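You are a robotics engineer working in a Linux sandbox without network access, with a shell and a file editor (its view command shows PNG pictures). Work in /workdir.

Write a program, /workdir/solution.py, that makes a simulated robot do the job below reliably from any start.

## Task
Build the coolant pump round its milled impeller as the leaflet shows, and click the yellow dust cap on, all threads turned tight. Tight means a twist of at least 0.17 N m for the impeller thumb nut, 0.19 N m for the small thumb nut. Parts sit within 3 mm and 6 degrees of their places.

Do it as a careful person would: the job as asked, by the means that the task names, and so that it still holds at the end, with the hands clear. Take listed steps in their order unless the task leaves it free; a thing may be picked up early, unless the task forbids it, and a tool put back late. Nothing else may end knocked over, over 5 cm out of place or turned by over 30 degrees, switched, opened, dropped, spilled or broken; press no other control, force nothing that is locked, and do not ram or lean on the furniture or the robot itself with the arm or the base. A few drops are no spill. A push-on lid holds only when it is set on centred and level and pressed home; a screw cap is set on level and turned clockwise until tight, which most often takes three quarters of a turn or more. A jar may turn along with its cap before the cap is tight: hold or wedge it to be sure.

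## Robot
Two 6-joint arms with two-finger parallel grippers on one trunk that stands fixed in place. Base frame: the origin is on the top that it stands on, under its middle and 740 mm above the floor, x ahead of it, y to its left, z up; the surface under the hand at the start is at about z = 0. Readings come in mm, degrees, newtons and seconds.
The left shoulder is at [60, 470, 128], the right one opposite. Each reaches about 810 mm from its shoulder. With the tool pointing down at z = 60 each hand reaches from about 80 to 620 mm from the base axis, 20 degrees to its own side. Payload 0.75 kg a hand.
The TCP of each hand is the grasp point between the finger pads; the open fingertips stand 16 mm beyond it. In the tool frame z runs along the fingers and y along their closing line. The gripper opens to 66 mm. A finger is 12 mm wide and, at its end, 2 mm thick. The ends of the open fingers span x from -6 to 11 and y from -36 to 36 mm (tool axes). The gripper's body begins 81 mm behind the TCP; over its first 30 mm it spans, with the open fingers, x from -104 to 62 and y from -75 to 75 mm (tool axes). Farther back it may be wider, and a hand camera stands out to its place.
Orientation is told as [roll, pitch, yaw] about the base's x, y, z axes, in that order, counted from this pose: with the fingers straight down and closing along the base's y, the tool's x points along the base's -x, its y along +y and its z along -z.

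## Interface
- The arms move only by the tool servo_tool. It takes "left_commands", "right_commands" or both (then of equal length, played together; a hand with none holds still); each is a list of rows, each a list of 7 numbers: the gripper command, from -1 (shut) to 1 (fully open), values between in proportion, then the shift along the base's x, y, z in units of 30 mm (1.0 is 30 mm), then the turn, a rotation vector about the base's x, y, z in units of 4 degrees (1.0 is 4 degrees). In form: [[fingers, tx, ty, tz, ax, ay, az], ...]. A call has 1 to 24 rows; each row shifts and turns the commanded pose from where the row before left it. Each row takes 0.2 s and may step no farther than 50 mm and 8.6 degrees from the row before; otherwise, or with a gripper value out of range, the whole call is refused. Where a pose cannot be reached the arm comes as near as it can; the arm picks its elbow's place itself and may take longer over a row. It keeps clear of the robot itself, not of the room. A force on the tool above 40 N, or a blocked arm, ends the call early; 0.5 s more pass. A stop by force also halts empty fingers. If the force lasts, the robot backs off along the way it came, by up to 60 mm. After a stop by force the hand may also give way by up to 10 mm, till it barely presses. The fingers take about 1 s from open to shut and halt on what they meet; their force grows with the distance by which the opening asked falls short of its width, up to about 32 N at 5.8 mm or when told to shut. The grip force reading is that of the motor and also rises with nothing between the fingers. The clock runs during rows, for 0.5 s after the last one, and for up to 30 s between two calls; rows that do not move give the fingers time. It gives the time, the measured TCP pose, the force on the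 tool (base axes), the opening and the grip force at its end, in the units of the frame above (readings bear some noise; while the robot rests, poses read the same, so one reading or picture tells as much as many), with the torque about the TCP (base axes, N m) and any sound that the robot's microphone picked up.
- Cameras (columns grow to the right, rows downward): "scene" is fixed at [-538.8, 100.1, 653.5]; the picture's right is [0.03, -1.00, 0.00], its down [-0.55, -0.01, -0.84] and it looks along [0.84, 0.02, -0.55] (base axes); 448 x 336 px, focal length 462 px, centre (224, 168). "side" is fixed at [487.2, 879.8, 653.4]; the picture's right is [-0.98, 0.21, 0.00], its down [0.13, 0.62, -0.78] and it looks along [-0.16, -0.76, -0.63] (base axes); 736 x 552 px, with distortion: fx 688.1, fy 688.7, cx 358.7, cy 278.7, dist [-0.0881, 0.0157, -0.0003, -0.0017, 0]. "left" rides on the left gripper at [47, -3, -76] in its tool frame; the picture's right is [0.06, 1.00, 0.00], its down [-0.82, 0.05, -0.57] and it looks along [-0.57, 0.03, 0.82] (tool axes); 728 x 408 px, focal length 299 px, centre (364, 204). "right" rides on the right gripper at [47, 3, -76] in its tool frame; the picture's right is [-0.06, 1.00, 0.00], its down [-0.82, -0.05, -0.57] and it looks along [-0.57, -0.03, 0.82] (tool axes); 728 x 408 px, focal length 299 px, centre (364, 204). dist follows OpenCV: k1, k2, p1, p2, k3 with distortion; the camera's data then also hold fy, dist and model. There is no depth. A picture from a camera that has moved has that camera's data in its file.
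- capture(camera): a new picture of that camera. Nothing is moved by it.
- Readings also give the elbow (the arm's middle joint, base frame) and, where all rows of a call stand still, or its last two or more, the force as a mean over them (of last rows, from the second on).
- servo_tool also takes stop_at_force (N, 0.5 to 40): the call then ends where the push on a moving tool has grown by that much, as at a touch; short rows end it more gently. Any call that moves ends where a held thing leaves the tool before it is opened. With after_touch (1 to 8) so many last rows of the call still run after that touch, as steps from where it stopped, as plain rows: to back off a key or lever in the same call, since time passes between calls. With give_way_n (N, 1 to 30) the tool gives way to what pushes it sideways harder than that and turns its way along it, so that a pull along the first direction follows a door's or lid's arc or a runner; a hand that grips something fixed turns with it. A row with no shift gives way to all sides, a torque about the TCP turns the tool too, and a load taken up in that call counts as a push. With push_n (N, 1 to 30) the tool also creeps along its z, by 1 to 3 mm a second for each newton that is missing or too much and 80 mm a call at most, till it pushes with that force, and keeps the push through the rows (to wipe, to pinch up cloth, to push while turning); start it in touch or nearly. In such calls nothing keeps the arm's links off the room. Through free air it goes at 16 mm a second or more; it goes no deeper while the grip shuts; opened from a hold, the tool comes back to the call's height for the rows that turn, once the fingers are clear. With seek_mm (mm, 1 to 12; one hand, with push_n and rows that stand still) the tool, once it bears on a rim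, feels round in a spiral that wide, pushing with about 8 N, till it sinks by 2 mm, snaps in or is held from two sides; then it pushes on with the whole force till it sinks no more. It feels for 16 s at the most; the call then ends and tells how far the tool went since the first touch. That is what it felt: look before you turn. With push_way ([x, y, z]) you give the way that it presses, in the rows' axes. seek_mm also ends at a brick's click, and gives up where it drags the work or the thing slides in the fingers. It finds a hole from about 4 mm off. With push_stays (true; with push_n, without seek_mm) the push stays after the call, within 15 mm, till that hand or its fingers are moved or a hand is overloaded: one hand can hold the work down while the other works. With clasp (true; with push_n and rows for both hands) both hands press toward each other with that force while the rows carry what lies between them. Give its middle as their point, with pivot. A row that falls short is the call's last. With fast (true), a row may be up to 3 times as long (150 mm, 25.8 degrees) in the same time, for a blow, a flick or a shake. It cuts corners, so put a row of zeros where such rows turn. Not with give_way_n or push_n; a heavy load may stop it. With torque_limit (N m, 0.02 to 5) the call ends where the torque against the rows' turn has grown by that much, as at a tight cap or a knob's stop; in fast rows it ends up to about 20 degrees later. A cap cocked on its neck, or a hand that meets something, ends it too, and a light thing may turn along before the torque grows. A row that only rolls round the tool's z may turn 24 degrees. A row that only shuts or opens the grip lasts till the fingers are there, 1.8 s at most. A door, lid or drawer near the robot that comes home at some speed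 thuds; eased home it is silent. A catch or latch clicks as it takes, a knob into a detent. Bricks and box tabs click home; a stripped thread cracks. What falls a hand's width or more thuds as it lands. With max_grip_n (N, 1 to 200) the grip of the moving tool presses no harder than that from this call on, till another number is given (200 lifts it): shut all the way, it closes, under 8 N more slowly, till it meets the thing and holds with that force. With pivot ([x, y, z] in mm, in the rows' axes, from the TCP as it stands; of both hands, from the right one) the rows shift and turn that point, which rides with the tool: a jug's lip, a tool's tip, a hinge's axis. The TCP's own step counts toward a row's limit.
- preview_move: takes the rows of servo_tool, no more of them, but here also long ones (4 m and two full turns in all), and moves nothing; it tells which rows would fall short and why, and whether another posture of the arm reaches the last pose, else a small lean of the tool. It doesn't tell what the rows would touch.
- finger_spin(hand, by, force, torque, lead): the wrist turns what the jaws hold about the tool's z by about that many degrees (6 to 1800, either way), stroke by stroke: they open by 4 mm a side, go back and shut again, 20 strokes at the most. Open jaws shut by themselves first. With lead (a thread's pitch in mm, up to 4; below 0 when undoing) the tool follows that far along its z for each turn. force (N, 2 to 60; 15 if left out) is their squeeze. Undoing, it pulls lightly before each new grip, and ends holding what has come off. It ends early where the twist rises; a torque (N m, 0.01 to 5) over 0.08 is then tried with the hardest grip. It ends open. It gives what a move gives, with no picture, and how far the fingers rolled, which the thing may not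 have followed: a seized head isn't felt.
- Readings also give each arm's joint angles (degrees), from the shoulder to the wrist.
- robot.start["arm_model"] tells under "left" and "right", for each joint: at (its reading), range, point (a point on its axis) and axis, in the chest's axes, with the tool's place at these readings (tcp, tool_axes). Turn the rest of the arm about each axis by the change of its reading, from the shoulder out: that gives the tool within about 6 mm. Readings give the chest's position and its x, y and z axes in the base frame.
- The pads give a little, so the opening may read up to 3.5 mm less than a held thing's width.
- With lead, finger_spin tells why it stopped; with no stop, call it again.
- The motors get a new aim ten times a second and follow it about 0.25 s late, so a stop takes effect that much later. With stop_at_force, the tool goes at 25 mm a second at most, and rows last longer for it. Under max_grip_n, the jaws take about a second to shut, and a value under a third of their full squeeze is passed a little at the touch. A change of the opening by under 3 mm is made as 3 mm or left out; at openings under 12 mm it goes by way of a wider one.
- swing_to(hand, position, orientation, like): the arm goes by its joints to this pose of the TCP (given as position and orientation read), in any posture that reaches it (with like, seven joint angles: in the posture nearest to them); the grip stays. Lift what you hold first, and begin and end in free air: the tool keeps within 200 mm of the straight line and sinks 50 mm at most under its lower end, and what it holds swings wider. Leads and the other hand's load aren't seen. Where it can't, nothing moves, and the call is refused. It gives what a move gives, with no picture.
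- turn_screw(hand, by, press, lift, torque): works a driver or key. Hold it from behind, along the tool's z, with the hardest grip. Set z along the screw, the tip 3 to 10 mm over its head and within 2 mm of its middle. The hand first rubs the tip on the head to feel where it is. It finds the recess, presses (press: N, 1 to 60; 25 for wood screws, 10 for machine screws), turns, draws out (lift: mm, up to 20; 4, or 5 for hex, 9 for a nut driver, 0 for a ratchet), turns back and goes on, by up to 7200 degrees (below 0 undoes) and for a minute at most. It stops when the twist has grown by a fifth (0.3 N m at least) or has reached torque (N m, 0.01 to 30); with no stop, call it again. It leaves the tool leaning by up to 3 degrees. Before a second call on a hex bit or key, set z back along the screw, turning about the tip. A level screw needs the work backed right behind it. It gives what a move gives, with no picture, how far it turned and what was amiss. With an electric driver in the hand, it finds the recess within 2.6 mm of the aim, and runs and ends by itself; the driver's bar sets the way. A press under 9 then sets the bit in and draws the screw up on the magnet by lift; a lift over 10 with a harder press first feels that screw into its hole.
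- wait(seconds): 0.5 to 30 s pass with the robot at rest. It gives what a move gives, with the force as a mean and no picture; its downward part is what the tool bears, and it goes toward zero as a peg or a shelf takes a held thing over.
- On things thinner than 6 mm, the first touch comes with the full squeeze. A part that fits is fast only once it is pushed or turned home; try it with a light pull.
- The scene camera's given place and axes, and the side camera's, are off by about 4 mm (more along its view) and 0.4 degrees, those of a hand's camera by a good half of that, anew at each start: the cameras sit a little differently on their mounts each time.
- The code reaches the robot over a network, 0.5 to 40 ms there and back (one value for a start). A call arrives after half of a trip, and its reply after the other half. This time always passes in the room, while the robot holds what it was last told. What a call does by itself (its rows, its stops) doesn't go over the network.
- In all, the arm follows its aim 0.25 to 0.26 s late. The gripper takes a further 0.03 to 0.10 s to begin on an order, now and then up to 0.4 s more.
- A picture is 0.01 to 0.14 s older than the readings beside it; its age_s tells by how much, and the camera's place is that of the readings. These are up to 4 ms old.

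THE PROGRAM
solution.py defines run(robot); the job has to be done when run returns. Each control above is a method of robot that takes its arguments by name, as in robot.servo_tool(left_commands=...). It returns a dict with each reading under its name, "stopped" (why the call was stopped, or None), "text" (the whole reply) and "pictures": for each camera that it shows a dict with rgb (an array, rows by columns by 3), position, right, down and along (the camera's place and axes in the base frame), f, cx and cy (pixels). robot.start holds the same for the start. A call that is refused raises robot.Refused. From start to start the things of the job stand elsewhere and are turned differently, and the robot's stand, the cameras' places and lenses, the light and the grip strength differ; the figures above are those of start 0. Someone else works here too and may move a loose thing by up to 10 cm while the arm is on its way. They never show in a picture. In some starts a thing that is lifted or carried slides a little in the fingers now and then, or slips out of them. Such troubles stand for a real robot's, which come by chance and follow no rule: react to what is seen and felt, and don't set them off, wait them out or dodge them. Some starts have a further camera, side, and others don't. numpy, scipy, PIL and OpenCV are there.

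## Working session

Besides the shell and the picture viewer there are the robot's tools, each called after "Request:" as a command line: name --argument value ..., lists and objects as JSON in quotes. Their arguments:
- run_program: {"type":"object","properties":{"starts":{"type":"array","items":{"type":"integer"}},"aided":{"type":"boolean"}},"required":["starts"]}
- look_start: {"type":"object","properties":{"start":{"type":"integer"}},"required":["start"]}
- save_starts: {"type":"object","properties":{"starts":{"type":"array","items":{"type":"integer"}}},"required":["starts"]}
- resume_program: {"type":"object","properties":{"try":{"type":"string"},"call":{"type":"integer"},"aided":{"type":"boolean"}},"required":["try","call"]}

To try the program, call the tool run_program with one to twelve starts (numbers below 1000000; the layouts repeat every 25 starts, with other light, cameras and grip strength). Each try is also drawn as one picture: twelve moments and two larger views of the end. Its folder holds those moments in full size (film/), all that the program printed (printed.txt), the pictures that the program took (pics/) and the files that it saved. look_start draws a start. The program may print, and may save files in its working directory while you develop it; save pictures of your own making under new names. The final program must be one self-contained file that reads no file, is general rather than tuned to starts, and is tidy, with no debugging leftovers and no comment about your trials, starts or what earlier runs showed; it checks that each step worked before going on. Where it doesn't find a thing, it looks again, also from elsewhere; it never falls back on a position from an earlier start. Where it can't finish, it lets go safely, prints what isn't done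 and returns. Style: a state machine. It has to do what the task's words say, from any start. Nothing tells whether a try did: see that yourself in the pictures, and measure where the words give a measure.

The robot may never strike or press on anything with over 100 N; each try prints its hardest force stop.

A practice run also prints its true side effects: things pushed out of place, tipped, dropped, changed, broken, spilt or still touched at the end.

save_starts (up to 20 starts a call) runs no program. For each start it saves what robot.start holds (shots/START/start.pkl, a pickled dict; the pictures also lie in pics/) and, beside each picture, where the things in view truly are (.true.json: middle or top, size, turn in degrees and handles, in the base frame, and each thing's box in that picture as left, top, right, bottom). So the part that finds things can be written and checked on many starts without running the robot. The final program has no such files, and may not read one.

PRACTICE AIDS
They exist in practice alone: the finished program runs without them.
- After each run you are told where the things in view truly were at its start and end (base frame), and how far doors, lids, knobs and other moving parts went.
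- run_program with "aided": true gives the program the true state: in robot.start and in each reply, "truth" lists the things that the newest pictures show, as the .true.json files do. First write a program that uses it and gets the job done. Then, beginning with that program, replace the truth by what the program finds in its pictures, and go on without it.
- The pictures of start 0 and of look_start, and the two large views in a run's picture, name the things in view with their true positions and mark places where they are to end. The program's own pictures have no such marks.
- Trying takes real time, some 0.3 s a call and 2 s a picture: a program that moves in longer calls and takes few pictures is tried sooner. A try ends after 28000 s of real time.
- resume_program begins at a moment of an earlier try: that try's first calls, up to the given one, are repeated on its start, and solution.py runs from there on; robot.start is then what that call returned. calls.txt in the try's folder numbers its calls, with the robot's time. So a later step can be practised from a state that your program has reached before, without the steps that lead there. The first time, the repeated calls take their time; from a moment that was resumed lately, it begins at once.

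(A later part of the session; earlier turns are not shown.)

```bash
cd /workdir; ls; wc -l src/*.py; cat dev/build.sh; ls runs | tail -20
```

```text
bak
dev
pics
runs
shots
solution.py
src
start0
tmp
    86 src/a_geom.py
   127 src/b_shape.py
   248 src/c_parts.py
   186 src/d_vision.py
   387 src/e_arm.py
   197 src/f_sight.py
   158 src/g_room.py
   293 src/h_plan.py
   586 src/i_job.py
  2268 total
#!/bin/bash
# build.sh final | build.sh [FROM-checkpoint] [stop-state stop-step]
cd /workdir
if [ "$1" = final ]; then cat src/*.py | grep -v '#dbg' > solution.py
else cat src/*.py dev/x_dbg.py > solution.py; echo "FROM='$1'; STOP_AT=('$2',${3:-0})" >> solution.py; fi
python3 -c "import ast;ast.parse(open('solution.py').read())"
051_start43005
051_start44001
051_start44003
051_start44004
051_start44006
051_start44010
051_start44014
051_start44015
051_start44017
051_start44020
051_start44022
051_start44023
052_start45001
052_start45003
052_start45006
052_start45009
052_start45012
052_start45014
052_start45016
052_start45020
```

```bash
cd /workdir; cat src/f_sight.py
```

```text
# --------------------------------------------------------------------- sight

LEAFLET, LEAFLET_LEAN = leaflet_shape(), pose(axes=rot([-30, 0, 0]))


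class Thing:
    """A part at a pose, with how like it it looked and at how many pixels a mm."""

    def __init__(self, kind, T, likeness=1.0, scale=1.0, in_holder=False):
        self.kind, self.T, self.likeness, self.scale, self.in_holder = kind, T, likeness, scale, in_holder

    @property
    def worth(self):
        return self.likeness * min(self.scale, 1.5) ** 0.5

    def overlaps(self, other):
        small, large = sorted((self.kind.radius, other.kind.radius))
        return norm(self.T[:2, 3] - other.T[:2, 3]) < 0.6 * large + 0.4 * small + 5 / min(self.scale, other.scale)


def hidden(points, eye, screens, margin=3):
    result = np.zeros(len(points), bool)
    for shape, T in screens:
        result |= shape.hides(carry(inverse(T), points), carry(inverse(T), eye), margin)
    return result


def find_leaflet(pictures):
    """Where the leaflet's board stands: there, its outline has paper inside and none outside."""
    x, y, turn = np.meshgrid(np.arange(250, 800, 12), np.arange(-450, 450, 12), np.arange(-170, -9, 4), indexing="ij")
    places = np.c_[x.ravel(), y.ravel(), turn.ravel()].astype(np.float32)
    for fine in (False, True):
        score = sum(leaflet_score(picture, places, 8 if fine else 16) for picture in pictures)
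        best = places[score.argmax()]
        near = itertools.product(range(-15, 16, 3), range(-15, 16, 3), range(-4, 5))
        places = best + np.array(list(near), np.float32)
    return pose([*best[:2], 0], rot_z(best[2]))


def leaflet_score(picture, places, margin):
    light = np.clip(picture.tone[..., 0] / np.percentile(picture.tone[..., 0], 95), 0, 1)
    paper = (picture.colours == WHITE) * light ** 2
    known = ((picture.colours != BLACK) & (picture.free > 0)).astype(np.float32)
    image = cv2.copyMakeBorder(np.dstack([paper * known, known]).astype(np.float32), 1, 1, 1, 1, cv2.BORDER_CONSTANT)
    points = LEAFLET.points[::1 if margin < 10 else 2]
    inward = np.cross(LEAFLET.tangents, [0, -1, 0])[::1 if margin < 10 else 2] * margin
    back, score = inverse(picture.camera).astype(np.float32), np.zeros(len(places), np.float32)
    c, s = np.cos(np.radians(places[:, 2])), np.sin(np.radians(places[:, 2]))

    def read(point):
        x, y, z = carry(LEAFLET_LEAN, point).astype(np.float32)
        spots = np.c_[places[:, 0] + c * x - s * y, places[:, 1] + s * x + c * y, 0 * c + z]
        seen = spots @ back[:3, :3].T + back[:3, 3]
        u, v = np.clip(picture.project(seen) + 1.5, 0, [picture.width + 1, picture.height + 1]).astype(int).T
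        return image[v, u].T

    for point, step in zip(points, inward):
        (inside, inside_known), (outside, outside_known) = read(point + step), read(point - step)
        score += (inside - outside) * inside_known * outside_known + 0.3 * (inside - 0.5 * inside_known)
    return score / len(points)


def patches(picture):
    """Middles, sizes and colours of the patches that stand out from the table."""
    for colours in ([WHITE, BLACK, YELLOW, GREEN, BLUE], [WHITE, GREEN], [WHITE], [BLACK], [YELLOW], [BLUE]):
        mask = np.isin(picture.colours, colours).astype(np.uint8) & picture.free
        for cleaning in (cv2.MORPH_CLOSE, cv2.MORPH_OPEN):
            mask = cv2.morphologyEx(mask, cleaning, np.ones((3, 3)))
        count, labels, stats, middles = cv2.connectedComponentsWithStats(mask)
        for i in range(1, count):
            left, top, width, height, area = stats[i]
            if area >= 25:
                window = np.s_[top:top + height, left:left + width]
                yield middles[i], area, np.bincount(picture.colours[window][labels[window] == i], minlength=6) / area


def silhouette(picture, kind, T):
    """The colours within a part's outline and just round it, and the share of the part that is in view."""
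    eye = carry(inverse(T), picture.camera[:3, 3])
    shadow = -eye[:2] * kind.height / max(eye[2] - kind.height, 20)
    side = np.linspace(-1, 1, 28) * (1.35 * kind.radius + 0.6 * norm(shadow) + 3)
    ground = np.array([(x + shadow[0] / 2, y + shadow[1] / 2, -0.01) for x in side for y in side])
    inside = kind.shape.hides(ground, eye, margin=0)
    fringe = ~kind.shape.hides(ground, eye, margin=2) & kind.shape.hides(ground, eye, margin=4 + kind.radius / 6)
    pixels = picture.project(carry(inverse(picture.camera) @ T, ground))
    within = picture.colours_at(pixels[inside])
    return within, picture.colours_at(pixels[fringe]), len(within) / max(inside.sum(), 1)


def likeness(picture, kind, fit):
    """How much a fitted part looks the part, from 0 to 1."""
    within, around, shown = silhouette(picture, kind, picture.camera @ fit.T)
    if shown < 0.55 or len(around) < 4:
        return 0.0
    if kind.mirrors:
        return fit.share * (around == TABLE).mean()
    coloured = np.isin(within, kind.colours).mean() ** 0.5 * (1 - np.isin(around, kind.colours).mean())
    favour = np.interp(tilt_of(kind.lie), (0, 120, 180), (1, 1.1, 1.3))     # upside down, the upright outline fits too
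    return fit.share * coloured * shown ** 0.3 * favour


def sight(picture, kind, place, reach, turns=None):
    """The best fit of a kind of part that stands on the table within reach mm of a pose."""
    T = inverse(picture.camera) @ place
    scale = picture.scale_at(place[:3, 3])
    fit = picture.search(kind.shape, T, (20, 20, *picture.doubt, 10 if kind.period else 0.1), 2 + reach * scale,
                         turns or range(0, kind.period or 1, 6), tries=6 if kind.period == 360 else 3)
    return Thing(kind, level(picture.camera @ fit.T), likeness(picture, kind, fit), scale)


def sightings(picture, kinds, screens, expected=()):
    """The parts of these kinds that a picture shows, the likeliest first."""
    eye, tried = picture.camera[:3, 3], []
    found = [sight(picture, thing.kind, shifted(thing.T, -UP * thing.T[2, 3]), 12) for thing in expected]
    for middle, area, shares in patches(picture):
        for kind in kinds:
            place = picture.on_plane(middle, kind.height / (1 if kind is PIN else 2))   # a pin shows only by its top
            scale = picture.scale_at(place)
            size = area / scale ** 2 / kind.radius ** 2
            if GREEN in kind.colours:
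                fits = shares[GREEN] > 0.01 and shares[WHITE] > 0.2 and 0.1 < size < 4
            else:
                least, most = 0.15 if kind.mirrors else 0.4, 7.5 - min(kind.radius, 45) / 9
                fits = shares[kind.colours].sum() > 0.4 and least < size < most
            steep = eye[2] > 0.55 * norm(place[:2] - eye[:2])
            if (fits and steep and scale * kind.radius > 3.5 and norm(place[:2]) < 800
                    and not any(other is kind and norm(place - spot) < 0.3 * kind.radius for other, spot in tried)
                    and not hidden([place], eye, screens)[0]):
                tried.append((kind, place))
                reach = kind.radius * (1 if GREEN in kind.colours or kind.mirrors else 0.5)
                found.append(sight(picture, kind, pose(place * [1, 1, 0]), reach))
    chosen = []
    for thing in sorted(found, key=lambda thing: -thing.likeness - thing.kind.radius / 300):
        bulky = [(other.kind.shape, other.T) for other in chosen if other.kind.radius > 2 * thing.kind.radius]
        if (thing.likeness > 0.33 and not any(thing.overlaps(other) for other in chosen)
                and not hidden([thing.T[:3, 3] + UP * thing.kind.height / 2], eye, bulky)[0]):
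            chosen.append(thing)
    return chosen


def fit_in_hand(picture, load, held, mount, screens):
    """The fit of a load that was last at pose held of the tool. Unless the picture speaks against it, it still is."""
    shape, back = load.kind.shape, inverse(mount)
    usual = np.array([1.0, 0.6, 3.5, 1.5, 4, 4 if load.kind.period else 0.5])

    def merit(fit):
        slip = step_between(pose(TIP), mount @ fit.T @ inverse(held) @ pose(TIP))
        return fit.worth - 0.02 * ((slip / usual)[:5] ** 2).sum()

    best = picture.fit(shape, back @ held, (0.5, 0.4, 0.5, 0.6, 1, 0.6), (2, 1.5, 1.5), screens, held[:3, :3])
    mark = max(merit(best) + 0.05, 0.25)
    for slip in np.random.default_rng(0).normal(size=(300, 6)) * usual:
        if best.share > 0.9 * load.likeness:
            break
        start = nudge(pose(TIP), slip) @ pose(-TIP) @ held
        fit = picture.fit(shape, back @ start, (2, 1, 2, 2, 5, 3), (7, 4, 2.5, 1.5, 1.5), screens, start[:3, :3])
        if merit(fit) > mark:
            best, mark = fit, merit(fit)
    return best


def pins_in(picture, holder, likely):
    """The pins that stand in a holder. Where the picture cannot tell, they are taken to be there if that is likely."""
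    back, pins = inverse(picture.camera), []
    for x in POCKETS:
        T = holder.T @ pose([x, 0, POCKET_FLOOR])
        fit = picture.fit(PIN.shape, back @ T, (0.6, 0.6, 0.2, 2, 2, 0.1), (2.5, 1.5, 1.5),
                          [(HOLDER.shape, back @ holder.T)])
        note(f"  pin share {fit.share:.2f} n {fit.count:.0f} scale {holder.scale:.2f}", level=2)  #dbg
        if fit.count < 10 or holder.scale < 1.1:
            pins += [Thing(PIN, T, 0.3, holder.scale, True)] * likely
        elif fit.share > 0.45:
            pins.append(Thing(PIN, picture.camera @ fit.T, fit.share, holder.scale, True))
    return pins


def stray_pin(picture, holder):
    """A list with the pin, if any, that has dropped on its holder: standing, lying, or leaning in a pocket's mouth."""
    picture, T, (lying, leaning) = copy.copy(picture), inverse(picture.camera) @ holder.T, PIN.fallen
    picture.free, picture._edge_maps, fits = picture.free.copy(), None, []
    mouths = [[polar(4.8, angle, 20) + (x, 0, 0) for angle in range(0, 360, 20)] for x in POCKETS]
    for outline in (rectangle(45, 18, 0), rectangle(45, 18, 20), *mouths):
        cv2.polylines(picture.free, [np.round(picture.project(carry(T, outline))).astype(np.int32)], True, 0, 3)
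    for x, y in itertools.product(range(-40, 41, 8), range(-12, 13, 8)):
        fits.append((PIN, picture.search(PIN.shape, T @ pose([x, y, 20]), (5, 5, 0.3, 0.3, 0.3, 0.1),
                                         6 * holder.scale)))
    for x in POCKETS:
        fits.append((lying, picture.search(lying.shape, T @ pose([x, 0, 20]), (20, 20, 0.3, 0.3, 0.3, 10),
                                           22 * holder.scale, range(0, 180, 8))))
        fits += [(leaning, picture.fit(leaning.shape, T @ pose(polar(8.5, turn, 14.5) + (x, 0, 0), rot_z(turn)),
                                       (0.5, 0.5, 1, 3, 3, 8), screens=[(HOLDER.shape, T)]))
                 for turn in range(0, 360, 15)]
    kind, fit = max(fits, key=lambda choice: choice[1].worth)
    note(f"  stray pin {tilt_of(kind.lie):.0f} share {fit.share:.2f} n {fit.count:.0f}", step_between(T, fit.T), level=1)  #dbg
    return [Thing(kind, picture.camera @ fit.T, fit.share, holder.scale, True)] * int(fit.worth > 0.3)
```

```bash
cd /workdir; cat src/g_room.py; cat src/d_vision.py
```

```text
# ---------------------------------------------------------------------- room

def solid(cylinders=(), boxes=()):
    shape = Shape()
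    shape.cylinders, shape.boxes = list(cylinders), list(boxes)
    return shape


class Room:
    """What stands where, and ways for the arms that keep clear of it."""

    CELL = 15
    CELLS = np.array([[(x, y, 0.0) for y in range(-690, 751, 15)] for x in range(-330, 751, 15)])

    def __init__(self, arms):
        self.things, self.pins_left = [], len(POCKETS)
        self.lost = {}                                          # where kinds of part were dropped; they may lie any way
        self.mirages = []                                       # what seemed to be there from afar, but was not
        self.pedestal = Thing(Kind("pedestal", pedestal_shape(), [GREEN, WHITE, BLUE], 100, PLATE, 360), None)
        self.bare = np.zeros(self.CELLS.shape[:2], bool)        # where the table's top has been seen
        self.searched = np.zeros_like(self.bare)                # what has been seen well since a search began
        mast, feet = pose([0, 0, 70], rot([0, -18.4, 0])), [pose(arm.linkage.shoulder * [1, 1, 0]) for arm in arms]
        self.fixtures = [(solid([(0, 0, 45, 0, 0, 40), (0, 0, 32, 0, 40, 95)]), pose()),
                         (solid([(0, 0, 22, 0, 0, 600)]), mast)]
        self.fixtures += [(solid([(0, 0, 105, 0, 0, 20), (0, 0, 80, 0, 20, 150), (-135, 0, 50, 0, 0, 50)]), T)
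                          for T in feet]
        self.berth = [(solid([(0, 0, 32, 0, 0, 600)]), mast)]   # about what the robot keeps free round itself
        self.berth += [(solid([(0, 0, 116, 0, 0, 92)], [(-100, 0, 0, 95, 66, 0, 97)]), T) for T in feet]
        self.dice = np.random.default_rng(0)

    def add_leaflet(self, T):
        """Enters the leaflet's board, its foot, and the wall behind it."""
        self.fixtures += [(solid(boxes=[(0, 0, 0, 218, 8, 0, 312)]), T @ LEAFLET_LEAN),
                          (solid(boxes=[(0, 100, 0, 215, 100, 0, 3), (0, 830, 0, 1200, 600, 0, 1200)]), T)]

    def screens(self):
        return self.fixtures + [(self.pedestal.kind.shape, self.pedestal.T)] * (self.pedestal.T is not None)

    def hiding(self, picture):
        """What may hide a part that is being handled, in a camera's frame."""
        holders = [thing for thing in self.things if thing.kind is HOLDER]
        return [(thing.kind.shape, inverse(picture.camera) @ thing.T) for thing in [self.pedestal, *holders]]

    def forget(self, thing):
        self.things = [other for other in self.things if other is not thing]

    def dismiss(self, thing):
        """Forgets a thing that a close look has not borne out, and keeps it from being seen from afar again."""
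        self.forget(thing)
        self.mirages += [thing] * int(thing.scale < 1)

    def lose(self, kind, place):
        self.lost[kind] = place
        self.pins_left += kind is PIN

    def in_view(self, picture, points, least_scale):
        """Which points a picture shows, steeply and large enough."""
        eye, scale = picture.camera[:3, 3], picture.scale_at(points)
        seen = carry(inverse(picture.camera), points)
        shown = (seen[:, 2] > 60) & (scale > least_scale) & (eye[2] > 0.6 * norm(points[:, :2] - eye[:2], axis=1))
        shown[shown] = picture.shows(picture.project(seen[shown]), 8)
        shown[shown] = ~hidden(points[shown], eye, self.screens(), 10)
        return shown

    def observe(self, picture):
        """Takes in and returns the loose parts that a picture shows, and forgets those that it shows to be gone."""
        cells = self.CELLS.reshape(-1, 3)
        shown = self.in_view(picture, cells, 0.3)
        colours = picture.colours_at(picture.project(carry(inverse(picture.camera), cells[shown])))
        self.bare.reshape(-1)[np.flatnonzero(shown)[colours == TABLE]] = True
        self.searched.reshape(-1)[shown & (picture.scale_at(cells) > 0.7)] = True
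        expected = [thing for thing in self.things if not thing.in_holder
                    and self.in_view(picture, thing.T[None, :3, 3], min(0.8 * thing.scale, 1.0))[0]]
        for thing in expected:
            within = silhouette(picture, thing.kind, thing.T)[0]
            if not thing.kind.mirrors and len(within) and (within == TABLE).mean() > 0.9:
                self.forget(thing)
        kinds = [*LOOSE, *(way for kind in self.lost for way in ([PIN, PIN.fallen[0]] if kind is PIN else kind.fallen))]
        seen = [new for new in sightings(picture, kinds, self.screens(), expected)
                if not any(new.kind is old.kind and new.overlaps(old) and new.scale < 1.3 * old.scale
                           for old in self.mirages)]
        for new in list(seen):
            rivals = [thing for thing in self.things if not thing.in_holder and thing.overlaps(new)]
            better = new.scale > 1.2 and new.likeness > 0.5 or all(new.worth > 0.8 * thing.worth for thing in rivals)
            if better:
                self.things = [thing for thing in self.things if thing not in rivals] + [new]
            pins_known = any(thing.in_holder for thing in self.things)
            if new.kind is HOLDER and new.likeness > 0.45 and (better or not pins_known):
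                pins = pins_in(picture, new, self.pins_left > 0)
                if PIN in self.lost and new.scale > 1.1 and all(pin.likeness < 0.45 for pin in pins):
                    pins = stray_pin(picture, new) or pins
                self.things = [thing for thing in self.things if not thing.in_holder] + pins
                self.pins_left *= bool(pins)
                seen += pins
        note_sightings(picture, seen)  #dbg
        return [thing for thing in seen if thing in self.things]

    def gap(self, middles, radii, but=()):
        """For each set of balls, how near it comes to anything."""
        least = np.full(len(middles), 100.0)
        low, high = middles.min((0, 1)) - 200, middles.max((0, 1)) + 200
        near = [(thing.kind.shape, thing.T) for thing in self.things
                if thing not in but and (thing.T[:3, 3] > low).all() and (thing.T[:3, 3] < high).all()]
        for shape, T in self.screens() + near:
            least = np.minimum(least, (shape.gap(carry(inverse(T), middles)) - radii).min(1))
        for shape, T in self.berth:
            gap = (shape.gap(carry(inverse(T), middles)) - radii).min(1)
            least = np.minimum(least, np.maximum(gap, gap / 5))
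        return least

    def free_round(self, points):
        """For each set of points, how far it keeps from anything, and from where no table has been seen."""
        inland = cv2.distanceTransform(self.bare.astype(np.uint8), cv2.DIST_L2, 5) * self.CELL
        index = np.round((points - self.CELLS[0, 0])[..., :2] / self.CELL).astype(int)
        i, j = np.moveaxis(np.clip(index, 0, np.array(inland.shape) - 1), -1, 0)
        return np.minimum(2 * inland[i, j].min(1), self.gap(points, np.zeros(1)))

    def clearance(self, arm, angles, width, but=(), load=True):
        middles, radii = arm.balls(angles, width, load)
        return np.minimum(self.gap(middles, radii, but), (middles[..., 2] - radii)[:, radii > 15].min(1) + 5)

    def routes(self, arm, goal):
        """Ways to the angles goal, the short, high and clear ones first. At a tight end, they begin with a sidestep."""
        def raised(angles, height, radius):
            T = arm.linkage.forward(angles)
            T[2, 3] = max(T[2, 3], height)
            wrist = T[:3, 3] - arm.linkage.hand * T[:3, 2] - arm.linkage.shoulder
            now = norm(wrist[:2])
            wanted = min(max(now, 190), radius, np.sqrt(max(575 ** 2 - wrist[2] ** 2, 1e4)))
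            angles = arm.linkage.solve(shifted(T, np.r_[wrist[:2] * (wanted / now - 1), 0]))
            return np.clip(angles, arm.LOWEST, arm.HIGHEST)

        def sidestep(angles, gap):
            if gap > 45 and self.dice.random() < 0.7:
                return angles
            T, (x, y, z, turn) = arm.linkage.forward(angles), self.dice.uniform([-70, -70, 0, -60], [70, 70, 60, 60])
            aside = arm.linkage.solve(pose(T[:3, 3] + (x, y, z), rot_z(turn) @ T[:3, :3]))
            return aside if arm.allows(aside) and abs(aside[5] - angles[5]) < 120 else angles

        def gaps(path):
            middles, radii = arm.balls(path, arm.width if arm.load else max(arm.width, arm.opening))
            return np.minimum(self.gap(middles, radii), (middles[..., 2] - radii).min(1) - 40)

        def way(first, last, height, radius):
            between = [raised(first, height, 600), raised(first, height, radius),
                       raised(last, height, radius), raised(last, height, 600)]
            path = arm.sweep([first, *between * bool(height or radius < 600), last, goal])
            steps, free = np.arange(len(path)), gaps(path)
            wanted = np.minimum(45, np.minimum(ends[0] + 8 * steps, ends[1] + 8 * steps[::-1]))
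            return len(path) + 4 * max((wanted - free).max(), 0), free.min(), path

        ends, shapes = gaps([arm.angles, goal]), list(itertools.product((0, 140, 200, 260, 330), (600, 400, 300, 200)))
        ways = sorted((way(arm.angles, goal, *shape) for shape in shapes), key=lambda w: w[0])
        note(f"  route gap {ways[0][1]:.0f} ends", ends, level=0 if ways[0][1] < min(*ends, 25) - 3 else 3)  #dbg
        yield from (path for _, least, path in ways[:3] if least > min(*ends, 25) - 3)
        ways += [way(sidestep(arm.angles, ends[0]), sidestep(goal, ends[1]), *shape) for shape in shapes * 12]
        note("  detours", [(round(w[0]), round(w[1])) for w in sorted(ways, key=lambda w: w[0])[:4]])  #dbg
        yield from (path for _, _, path in sorted(ways, key=lambda w: w[0])[:10])
# -------------------------------------------------------------------- vision

class Picture:
    """One camera picture, with the means to fit shapes to it. Poses here are in the camera's frame."""

    BINS = 8

    def __init__(self, data):
        self.rgb = np.ascontiguousarray(data["rgb"][:, :, :3], np.uint8)
        self.height, self.width = self.rgb.shape[:2]
        self.focal = np.array([data["f"], data.get("fy", data["f"])])
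        self.centre = np.array([data["cx"], data["cy"]]) - 0.5
        if data.get("dist") is not None:
            K = np.diag([*self.focal, 1.0])
            K[:2, 2] = self.centre
            self.rgb = cv2.undistort(self.rgb, K, np.array(data["dist"], float))
        axes = np.array([data["right"], data["down"], data["along"]], float).T
        self.camera = pose(data["position"], Rotation.from_matrix(axes).as_matrix())
        self.doubt = (5, 0.5, 0.5)      # how far the table's height and its two tilts may differ as seen from there
        self.free = np.ones((self.height, self.width), np.uint8)
        lab = cv2.cvtColor(self.rgb.astype(np.float32) / 255, cv2.COLOR_RGB2Lab)
        self.tone = np.dstack([cv2.GaussianBlur(lab[:, :, 0], (0, 0), 0.5),
                               1.5 * cv2.GaussianBlur(lab[:, :, 1:], (0, 0), 0.8)])
        self._edge_maps = self._colours = None

    def project(self, points):
        return points[..., :2] / np.maximum(points[..., 2:], 1.0) * self.focal + self.centre

    def ray(self, pixel):
        return np.r_[(np.asarray(pixel, float) - self.centre) / self.focal, 1.0]

    def on_plane(self, pixel, z):
        """Where the ray of a pixel meets the level plane at height z."""
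        ray = self.camera[:3, :3] @ self.ray(pixel)
        return self.camera[:3, 3] + ray * (z - self.camera[2, 3]) / min(ray[2], -1e-3)

    def scale_at(self, points):
        """Pixels a mm at points of the room."""
        return self.focal[0] / np.maximum(carry(inverse(self.camera), points)[..., 2], 60)

    def shows(self, pixels, border=2):
        u, v = np.round(pixels).astype(int).T
        inside = (u >= border) & (v >= border) & (u < self.width - border) & (v < self.height - border)
        return inside & (self.free[np.clip(v, 0, self.height - 1), np.clip(u, 0, self.width - 1)] > 0)

    @staticmethod
    def sample(image, pixels):
        pixels = np.asarray(pixels, np.float32)
        return cv2.remap(image, pixels[..., 0], pixels[..., 1], cv2.INTER_LINEAR, borderMode=cv2.BORDER_REPLICATE)

    @property
    def colours(self):
        """Each pixel's colour by name, told from how it differs from the wooden table's."""
        if self._colours is None:
            logs = np.log(cv2.GaussianBlur(self.rgb.astype(np.float32), (0, 0), 0.7) + 12)
            tones = logs.mean(2), logs[..., 0] - logs[..., 1], logs[..., 2] - logs[..., 1]
            wood = (tones[0] > 4.1) & (abs(tones[1] - 0.26) < 0.19) & (abs(tones[2] + 0.32) < 0.24) & (self.free > 0)
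            light, red, blue = (tone - np.median(tone[wood] if wood.any() else tone) for tone in tones)
            grey = (blue - red > 0.15) | (red < -0.085)
            self._colours = np.select(
                [(red < -0.2) & (blue > 0.42) | (red < -0.3) & (blue > 0.2), (red < -0.27) & (blue > -0.1),
                 (blue < -0.13) & (red < 0.12), grey & (light < -0.4) | (light < -1.0), grey],
                [BLUE, GREEN, YELLOW, BLACK, WHITE], TABLE).astype(np.uint8)
        return self._colours

    def colours_at(self, pixels):
        """The colours at those pixels that the picture shows."""
        u, v = np.round(pixels[self.shows(pixels, 0)]).astype(int).T
        return self.colours[v, u]

    def visible_edges(self, shape, T, screens=(), clip=True):
        """Edge points of a shape that nothing hides: their numbers, places, pixels, normals and weights."""
        eye = inverse(T)[:3, 3]
        points, tangents, weights = shape.edges(eye)
        seen = carry(T, points)
        pixels = self.project(seen)
        keep = (weights > 0) & (seen[:, 2] > 15) & ~shape.hides(points, eye)
        if clip:
            keep &= self.shows(pixels)
        for other, U in screens:
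            back = inverse(U)
            keep &= ~other.hides(carry(back, seen), back[:3, 3], margin=1.0)
        along = self.project(seen + 0.1 * tangents @ T[:3, :3].T) - pixels
        along /= np.maximum(norm(along, axis=1, keepdims=True), 1e-9)
        normals = np.c_[-along[:, 1], along[:, 0]]
        return np.flatnonzero(keep), points[keep], pixels[keep], normals[keep], weights[keep]

    def find_edges(self, pixels, normals, reach):
        """Along each normal, the offset, strength and brightness step of the likeliest edge."""
        steps = np.arange(-np.ceil(reach) - 1, np.ceil(reach) + 1.01, 0.5)
        line = pixels[:, None] + normals[:, None] * steps[None, :, None]
        side = np.c_[normals[:, 1], -normals[:, 0]][:, None]
        profile = sum(self.sample(self.tone, line + k * side) for k in (-0.8, 0, 0.8)) / 3
        change = profile[:, 2:] - profile[:, :-2]
        slope = norm(change, axis=2)
        before, middle, after = slope[:, :-2], slope[:, 1:-1], slope[:, 2:]
        worth = middle * ((middle >= before) & (middle >= after)) * np.exp(-0.5 * (steps[2:-2] / reach) ** 2)
        rows, best = np.arange(len(pixels)), worth.argmax(1)
        before, middle, after = before[rows, best], middle[rows, best], after[rows, best]
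        peak = np.clip((after - before) / np.maximum(2 * middle - before - after, 1e-6), -1, 1)
        offset = steps[2:-2][best] + 0.25 * peak
        strength = np.where(worth[rows, best] > 0, middle, 0)
        return offset, strength, change[rows, best + 1, 0] / np.maximum(middle, 1e-6)

    def fit(self, shape, T, spread, reaches=(4, 2.5, 1.5, 1.5), screens=(), axes=np.eye(3)):
        """Moves a shape from T till its edges lie on the picture's.

        spread is how far it may lie from T: three shifts and three turns, in a frame where it has the given axes.
        """
        change = block_diag(axes, axes, 1)
        stiffness = change.T @ np.diag(1 / np.r_[spread, 0.25] ** 2) @ change
        prior, glow, result = T, 0.0, Fit(T, 0.0, 0, stiffness[:6, :6])
        for reach in reaches:
            _, points, pixels, normals, weights = self.visible_edges(shape, T, screens)
            if len(points) < 8:
                return Fit(T, 0.0, 0, stiffness[:6, :6])
            offset, strength, brighter = self.find_edges(pixels, normals, reach)
            found = pixels + normals * offset[:, None]
            trust = weights * strength ** 2 / (strength ** 2 + 3.0 ** 2)
            for scale in (reach / 2, reach / 3, reach / 4):
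                seen = carry(T, points)
                now = self.project(seen)
                miss = ((found - now) * normals).sum(1) + glow * brighter
                pull = np.c_[normals * self.focal, -((now - self.centre) * normals).sum(1)] / seen[:, 2:] @ T[:3, :3]
                J = np.c_[pull, np.cross(points, pull) * np.pi / 180, -brighter]
                w = trust / (1 + (miss / scale) ** 2) ** 2 / 0.5 ** 2
                H = J.T @ (J * w[:, None]) + stiffness
                step = np.linalg.solve(H, J.T @ (w * miss) - stiffness @ np.r_[step_between(prior, T), glow])
                T, glow = nudge(T, step), glow + step[6]
            hit = trust * np.exp(-0.5 * (miss / 0.7) ** 2)
            result = Fit(T, hit.sum() / weights.sum(), weights.sum(), np.linalg.inv(np.linalg.inv(H)[:6, :6]))
        return result

    def edge_maps(self):
        """For each direction, how much of an edge runs that way at or near each pixel."""
        if self._edge_maps is None:
            gx, gy = (cv2.Sobel(self.tone, cv2.CV_32F, *d, scale=1 / 8) for d in ((1, 0), (0, 1)))
            xx, xy, yy = (gx * gx).sum(2), (gx * gy).sum(2), (gy * gy).sum(2)
            maps = []
            for a in np.arange(self.BINS) * np.pi / self.BINS:
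                c, s = np.float32(np.cos(a)), np.float32(np.sin(a))
                across = np.maximum(c * c * xx + 2 * c * s * xy + s * s * yy, 0)
                clean = np.maximum(across - 3 * (xx + yy - across), 0)
                maps.append(cv2.GaussianBlur(clean / (clean + 3.0 ** 2), (0, 0), 1.0))
            maps = np.array(maps)
            self._edge_maps = np.where(self.free > 0, maps, np.float32(0.15))
        return self._edge_maps

    def slide(self, shape, T, reach, screens=()):
        """Slides a shape in its own x-y plane, by up to reach pixels, to where most edges agree."""
        _, points, pixels, normals, weights = self.visible_edges(shape, T, screens, clip=False)
        if len(points) < 8:
            return 0.0, T
        maps = self.edge_maps()
        bins = np.round(np.arctan2(normals[:, 1], normals[:, 0]) / np.pi * self.BINS).astype(int) % self.BINS
        reach = int(reach)
        total = np.full((2 * reach + 1, 2 * reach + 1), 0.15 * weights.sum(), np.float32)
        for (u, v), k, weight in zip(np.round(pixels).astype(int) - reach, bins, weights):
            u0, v0 = max(u, 0), max(v, 0)
            u1, v1 = min(u + 2 * reach + 1, self.width), min(v + 2 * reach + 1, self.height)
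            if u1 > u0 and v1 > v0:
                total[v0 - v:v1 - v, u0 - u:u1 - u] += weight * (maps[k, v0:v1, u0:u1] - 0.15)
        dv, du = np.unravel_index(total.argmax(), total.shape)
        inside = self.shows(pixels, 0)
        middle = carry(T, points[inside].mean(0) if inside.any() else points.mean(0))
        ray = self.ray(self.project(middle) + (du - reach, dv - reach))
        facing = ray @ T[:3, 2]
        if facing * (middle @ T[:3, 2]) <= 1e-3:
            return 0.0, T
        return float(total.max() / weights.sum()), shifted(T, ray * (middle @ T[:3, 2]) / facing - middle)

    def search(self, shape, T, spread, reach, turns=(0,), screens=(), tries=3):
        """The best fit of a shape that lies up to reach pixels from T, turned by one of turns."""
        starts = sorted((self.slide(shape, T @ pose(axes=rot_z(turn)), reach, screens) for turn in turns),
                        key=lambda start: -start[0])
        return max((self.fit(shape, U, spread, screens=screens) for _, U in starts[:tries]), key=lambda f: f.worth)


class Fit:
    """A fitted pose, the share and the number of edge points that bear it out, and its sureness."""

    def __init__(self, T, share, count, information):
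        self.T, self.share, self.count, self.information = T, share, count, information
        self.worth = share * count / (count + 15)
```

```bash
cd /workdir; cat src/c_parts.py
```

```text
# --------------------------------------------------------------------- parts

MOUNTS = {"left": pose([47, -3, -76], rot([-28.08, -26.44, 83.63])),      # the hand cameras in the tool frame
          "right": pose([47, 3, -76], rot([-26.86, -28.51, 90.21]))}
TIP = np.array([3.7, 0.0, 15.5])        # the middle between the fingertips in the tool frame


def finger_points(points, width, side):
    return (np.array(points, float) + [0, width / 2, 0]) * [1, side, 1]


def fingers_shape(width):
    shape = Shape()
    for side in (-1, 1):
        shape.line(*finger_points([(8.5, 2.2, 16), (17.86, 21.7, -30)], width, side), 14)
        shape.line(*finger_points([(8.5, -0.04, 15.6), (-1, -0.14, 15.45)], width, side), 8)
        shape.line(*finger_points([(-1.2, -0.09, 15), (-21.38, 5.57, -40)], width, side), 14)
    return shape


def finger_outlines(width):
    blade = [(8.5, 2.2, 16), (8.6, 0, 15.6), (-1.2, -0.1, 15.4), (-32.4, 8.7, -70), (-32.4, 90, -70), (21.9, 30.2, -50)]
    knee = [(25.5, 14, -40), (25.5, 90, -40), (-32.4, 200, -70), (-32.4, 14, -70)]
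    return [finger_points(points, width, side) for points in (blade, knee) for side in (-1, 1)]


def hand_balls(width):
    """Balls (x, y, z, radius) that fill the hand."""
    balls = [(x, y, -95, 20) for x in (-14, 14) for y in (-57, -28, 0, 28, 57)]
    balls += [(-78, 0, -110, 31), (-45, 0, -115, 22), (48, 0, -86, 17), (0, 0, -135, 35), (0, 0, -175, 35)]
    for z in (14.5, 11, 6, 0, -8, -17, -27, -38, -50, -64):
        back, front, inner, outer = (np.interp(-z, (-15.5, 30, 48), run) for run in
                                     ((-1.2, -17.7, -25), (8.6, 17.9, 25), (0, 4.7, 6.5), (2.2, 21.7, 27)))
        radius = (outer - inner) / 2
        balls += [(x, side * (width / 2 + inner + radius), z, radius) for side in (-1, 1)
                  for x in np.linspace(back + 0.7 * radius, front - 0.7 * radius, 3)]
    return np.array(balls, float)


AXIS = (0, 0)
STUDS, STUD_CIRCLE, STUD_TOP = (90, 210, 330), 53.0, 101.0
HOLES, HOLE_CIRCLE = (150, 270), 52.0
PLATE, SHAFT_TOP = 39.0, 98.7
POCKETS, POCKET_FLOOR = (-25.0, 25.0), 4.0      # where the pins stand in their holder


def rectangle(x, y, z):
    return [(x, y, z), (-x, y, z), (-x, -y, z), (x, -y, z)]


def pedestal_shape():
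    shape = Shape()
    shape.outline(rectangle(62, 64, PLATE), 14)
    shape.outline(rectangle(62, 64, 25), 6, 0.3)
    shape.outline(rectangle(79.5, 66.8, 6), 6, 0.3)
    shape.box(AXIS, 0, 62, 64, 25, PLATE)
    shape.box(AXIS, 0, 79.5, 66.8, 0, 6)
    for angle in HOLES:
        shape.circle(polar(HOLE_CIRCLE, angle), 4.2, PLATE, 10)
    for angle in STUDS:
        shape.wall(polar(STUD_CIRCLE, angle), 2.76, PLATE, STUD_TOP - 1, 8)
        shape.circle(polar(STUD_CIRCLE, angle), 2.0, STUD_TOP - 0.2, 6, 0.7)
    shape.wall(AXIS, 5.9, PLATE, 57, 3)
    shape.circle(AXIS, 5.9, PLATE, 10, 0.5)
    shape.circle(AXIS, 5.9, 57, 10, 0.5)
    shape.wall(AXIS, 5.55, 57, 78, 3, 0.3)
    shape.wall(AXIS, 3.93, 78, SHAFT_TOP - 1, 3)
    shape.circle(AXIS, 3.0, SHAFT_TOP, 8)
    return shape


def ring_shape(radius, bore, foot, top, chamfer, rim=None):
    shape = Shape()
    shape.circle(AXIS, rim or radius, top - chamfer, 28)
    shape.circle(AXIS, bore, top, 16)
    shape.circle(AXIS, bore, foot, 16)
    shape.circle(AXIS, radius, foot + chamfer, 28, 0.5)
    shape.wall(AXIS, radius, foot + chamfer, top - chamfer, 2, bore=bore)
    return shape


def pin_shape():
    shape = Shape()
    shape.wall(AXIS, 3.95, 1, 39, 10)
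    shape.circle(AXIS, 2.85, 40, 10)
    shape.circle(AXIS, 3.95, 1, 12, 0.7)
    return shape


def holder_shape():
    shape = Shape()
    shape.outline(rectangle(45, 18, 20), 10)
    shape.outline(rectangle(45, 18, 0), 6, 0.4)
    shape.box(AXIS, 0, 45, 18, 0, 20)
    for x in POCKETS:
        shape.circle((x, 0), 4.8, 20, 10, 0.3)
    return shape


def impeller_shape():
    shape = Shape()
    shape.circle(AXIS, 28, 2, 36, 0.7)
    shape.circle(AXIS, 10.5, 31, 24)
    shape.outline([polar(5.95, angle, 31) for angle in range(0, 360, 60)], 4)
    shape.wall(AXIS, 28, 0, 2, 0)
    shape.wall(AXIS, 22, 2, 11, 0)
    shape.wall(AXIS, 10.5, 22, 31, 2, 0.5, bore=5)
    shape.wall(AXIS, 10.5, 11, 22, 0)
    return shape


def impeller_nut_shape():
    shape = Shape()
    shape.circle(AXIS, 10.9, 0, 24)
    for radius, foot, top, count in ((10.9, 0, 11.6, 3), (8, 11.6, 17.2, 0), (3, 17.2, 20.4, 0)):
        shape.wall(AXIS, radius, foot, top, count)
        shape.circle(AXIS, radius, top, int(2 * radius) + 4, 0.6)
    return shape


def eared_shape(ears, bore, top):
    """A disc with rounded ears, each given by its angle, reach, half width and hole."""
    shape, radius = Shape(), 38.0
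    for (angle, reach, half, hole), (later, _, later_half, _) in zip(ears, ears[1:] + ears[:1]):
        arc = (angle + np.degrees(np.arcsin(half / radius)),
               angle + (later - angle) % 360 - np.degrees(np.arcsin(later_half / radius)))
        for z, count, weight in ((top, 8, 1.0), (0, 6, 0.4)):
            shape.circle(polar(reach, angle), half, z, count, weight, (angle - 90, angle + 90))
            shape.circle(AXIS, radius, z, 2 + int((arc[1] - arc[0]) / 12), weight, arc)
            for side in (polar(half, angle + 90), polar(half, angle - 90)):
                shape.line(polar(37, angle, z) + side, polar(reach, angle, z) + side, count // 2, weight)
        shape.circle(polar(reach, angle), hole, top, 8)
        shape.wall(polar(reach, angle), half, 0, top, int(top // 12), 0.5, bore=hole)
        shape.box(polar((reach - hole + 35) / 2, angle), angle, (reach - hole - 35) / 2, half, 0, top)
    shape.wall(AXIS, radius, 0, top, int(top // 12), 0.5, bore=bore)
    return shape


def casing_shape():
    ears = [(angle, STUD_CIRCLE, 9.5, 3.5) for angle in STUDS] + [(angle, HOLE_CIRCLE, 9.0, 4.55) for angle in HOLES]
    shape = eared_shape(sorted(ears), 30, 40)
    shape.circle(AXIS, 30, 40, 30)
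    shape.circle(AXIS, 30, 0, 20, 0.4)
    shape.box(polar(60, 30), 30, 22, 7, 13, 27)
    return shape


def cover_shape():
    shape = eared_shape([(angle, STUD_CIRCLE, 9.5, 3.5) for angle in STUDS], 12.75, 8)
    shape.wall(AXIS, 17.5, 8, 37.5, 4, 0.5, bore=12.75)
    shape.circle(AXIS, 17.5, 8, 16, 0.3)
    shape.circle(AXIS, 16.9, 38, 20, 0.5)
    shape.circle(AXIS, 12.75, 38, 20)
    return shape


def cap_shape():
    shape = Shape()
    shape.circle(AXIS, 20.4, 12, 36)
    shape.circle(AXIS, 20.4, 0, 36, 0.6)
    shape.wall(AXIS, 20.4, 0, 12, 2)
    return shape


def underside_shape(bore, collar=None, height=0):
    """What only a fallen part shows: the mouth of its bore, and its collar."""
    shape = Shape()
    shape.circle(AXIS, bore, 0, 12 + int(bore * 1.5))
    if collar:
        shape.circle(AXIS, collar, 0, 16 + int(collar))
    if height:
        shape.circle(AXIS, collar, height, 16, 0.5)
        shape.wall(AXIS, collar, 0, height, 1, bore=bore)
    return shape


def leaflet_shape():
    """The leaflet's board; it stands on its lower edge and faces -y."""
    shape = Shape()
    shape.outline([(210, 0, 0), (-210, 0, 0), (-210, 0, 306), (210, 0, 306)], 16)
    return shape


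TABLE, WHITE, BLACK, YELLOW, GREEN, BLUE = range(6)


class Kind:
    """A kind of part: its looks, its size and where the fingertips take it."""

    def __init__(self, name, shape, colours, radius, height, period=0, width=0, grip_z=0, squeeze=200, weight=0.2,
                 mirrors=False):
        self.name, self.shape, self.colours, self.radius, self.height = name, shape, colours, radius, height
        self.period = period        # the turn after which it looks the same; 0 for a round part
        self.width, self.grip_z, self.squeeze, self.weight = width, grip_z, squeeze, weight
        self.deep = height - grip_z                             # how far the fingertips go past its top
        self.upright, self.lie, self.fallen = self, pose(), []  # a fallen kind is its upright kind at pose lie
        self.rim, self.totter, self.reversible = np.zeros((1, 3)), 0, False
        self.mirrors = mirrors                                  # whether it may take on the table's colour

    def may_fall(self, tilts, grip_z, totter, underside=None, mirrors=False, width=None):
        """Adds the kinds of thing that a round part is when it rests tilted that far; then it may mirror the table.

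        Let go at a tilt of up to totter, it comes to stand again. A part with no underside stands on either end.
        """
        shape = self.shape.joined(underside or Shape())
        self.rim, self.totter, self.reversible = np.vstack([self.rim, shape.points]), totter, not underside
        for tilt in tilts:
            other, axes = copy.copy(self), rot([0, tilt, 0])
            low, high = (self.rim @ axes.T).min(0), (self.rim @ axes.T).max(0)
            other.lie = pose([-(low[0] + high[0]) / 2, 0, -low[2]], axes)
            other.shape = Tipped(shape, other.lie)
            other.radius, other.height = max(high[:2] - low[:2]) / 2, high[2] - low[2]
            other.period = 0 if tilt == 180 else 180 if tilt == 90 and self.reversible else 360
            other.grip_z, other.deep, other.mirrors, other.width = grip_z, 16, mirrors, width or self.width
            self.fallen.append(other)

    @property
    def least_share(self):
        """How much of its edges a close picture has to bear out."""
        return 0.25 if self.mirrors else 0.41

    def balls(self):
        size = min(self.radius, self.height / 2)
        return np.array([(*polar(self.radius - size, angle, z), size) for angle in range(0, 360, 60)
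                         for z in {size, self.height - size}])


SEAL = Kind("shaft seal", ring_shape(13.9, 6.3, 0, 9, 0.55), [BLACK], 14, 9, width=28, grip_z=2.5, squeeze=12)
SPACER = Kind("bronze spacer", ring_shape(10.35, 6.2, 0, 9, 0.65), [YELLOW, WHITE], 10.5, 9, width=21, grip_z=2.5)
PIN = Kind("dowel pin", pin_shape(), [WHITE], 4, 40, width=8, grip_z=26, mirrors=True)
IMPELLER = Kind("impeller", impeller_shape(), [WHITE], 28, 31, 60, width=19.5, grip_z=23, weight=0.5)
IMPELLER_NUT = Kind("impeller thumb nut", impeller_nut_shape(), [BLACK], 11, 21, width=22, grip_z=3.5)
CASING = Kind("casing", casing_shape(), [BLUE], 64, 40, 360, width=8, grip_z=29, weight=3.5)
COVER = Kind("inlet cover", cover_shape(), [WHITE], 62.5, 38, 120, width=35, grip_z=22, weight=2.5)
NUT = Kind("small thumb nut", ring_shape(12.2, 3.2, 5.0, 16, 0.4, 11.9), [YELLOW, WHITE], 12.5, 16,
           width=25, grip_z=7.5)
CAP = Kind("dust cap", cap_shape(), [YELLOW], 20.5, 13, width=41, grip_z=4, squeeze=12)
HOLDER = Kind("dowel holder", holder_shape(), [WHITE], 48, 20, 180)
LOOSE = (SEAL, SPACER, IMPELLER, IMPELLER_NUT, CASING, COVER, NUT, CAP, HOLDER)
SEAL.may_fall([90], 4.5, 30)
SPACER.may_fall([90], 4.5, 30)
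PIN.may_fall([90, 33], 26, 0, mirrors=True)
IMPELLER.may_fall([124], 2, 50, underside_shape(5.6, 28), mirrors=True, width=56)
IMPELLER_NUT.may_fall([90, 120], 5.8, 30, underside_shape(4.2))
NUT.may_fall([46, 90, 180], 10.5, 10, underside_shape(3.3, 7.65, 4.5))
CAP.may_fall([90, 180], 6, 30, underside_shape(17.75))
```

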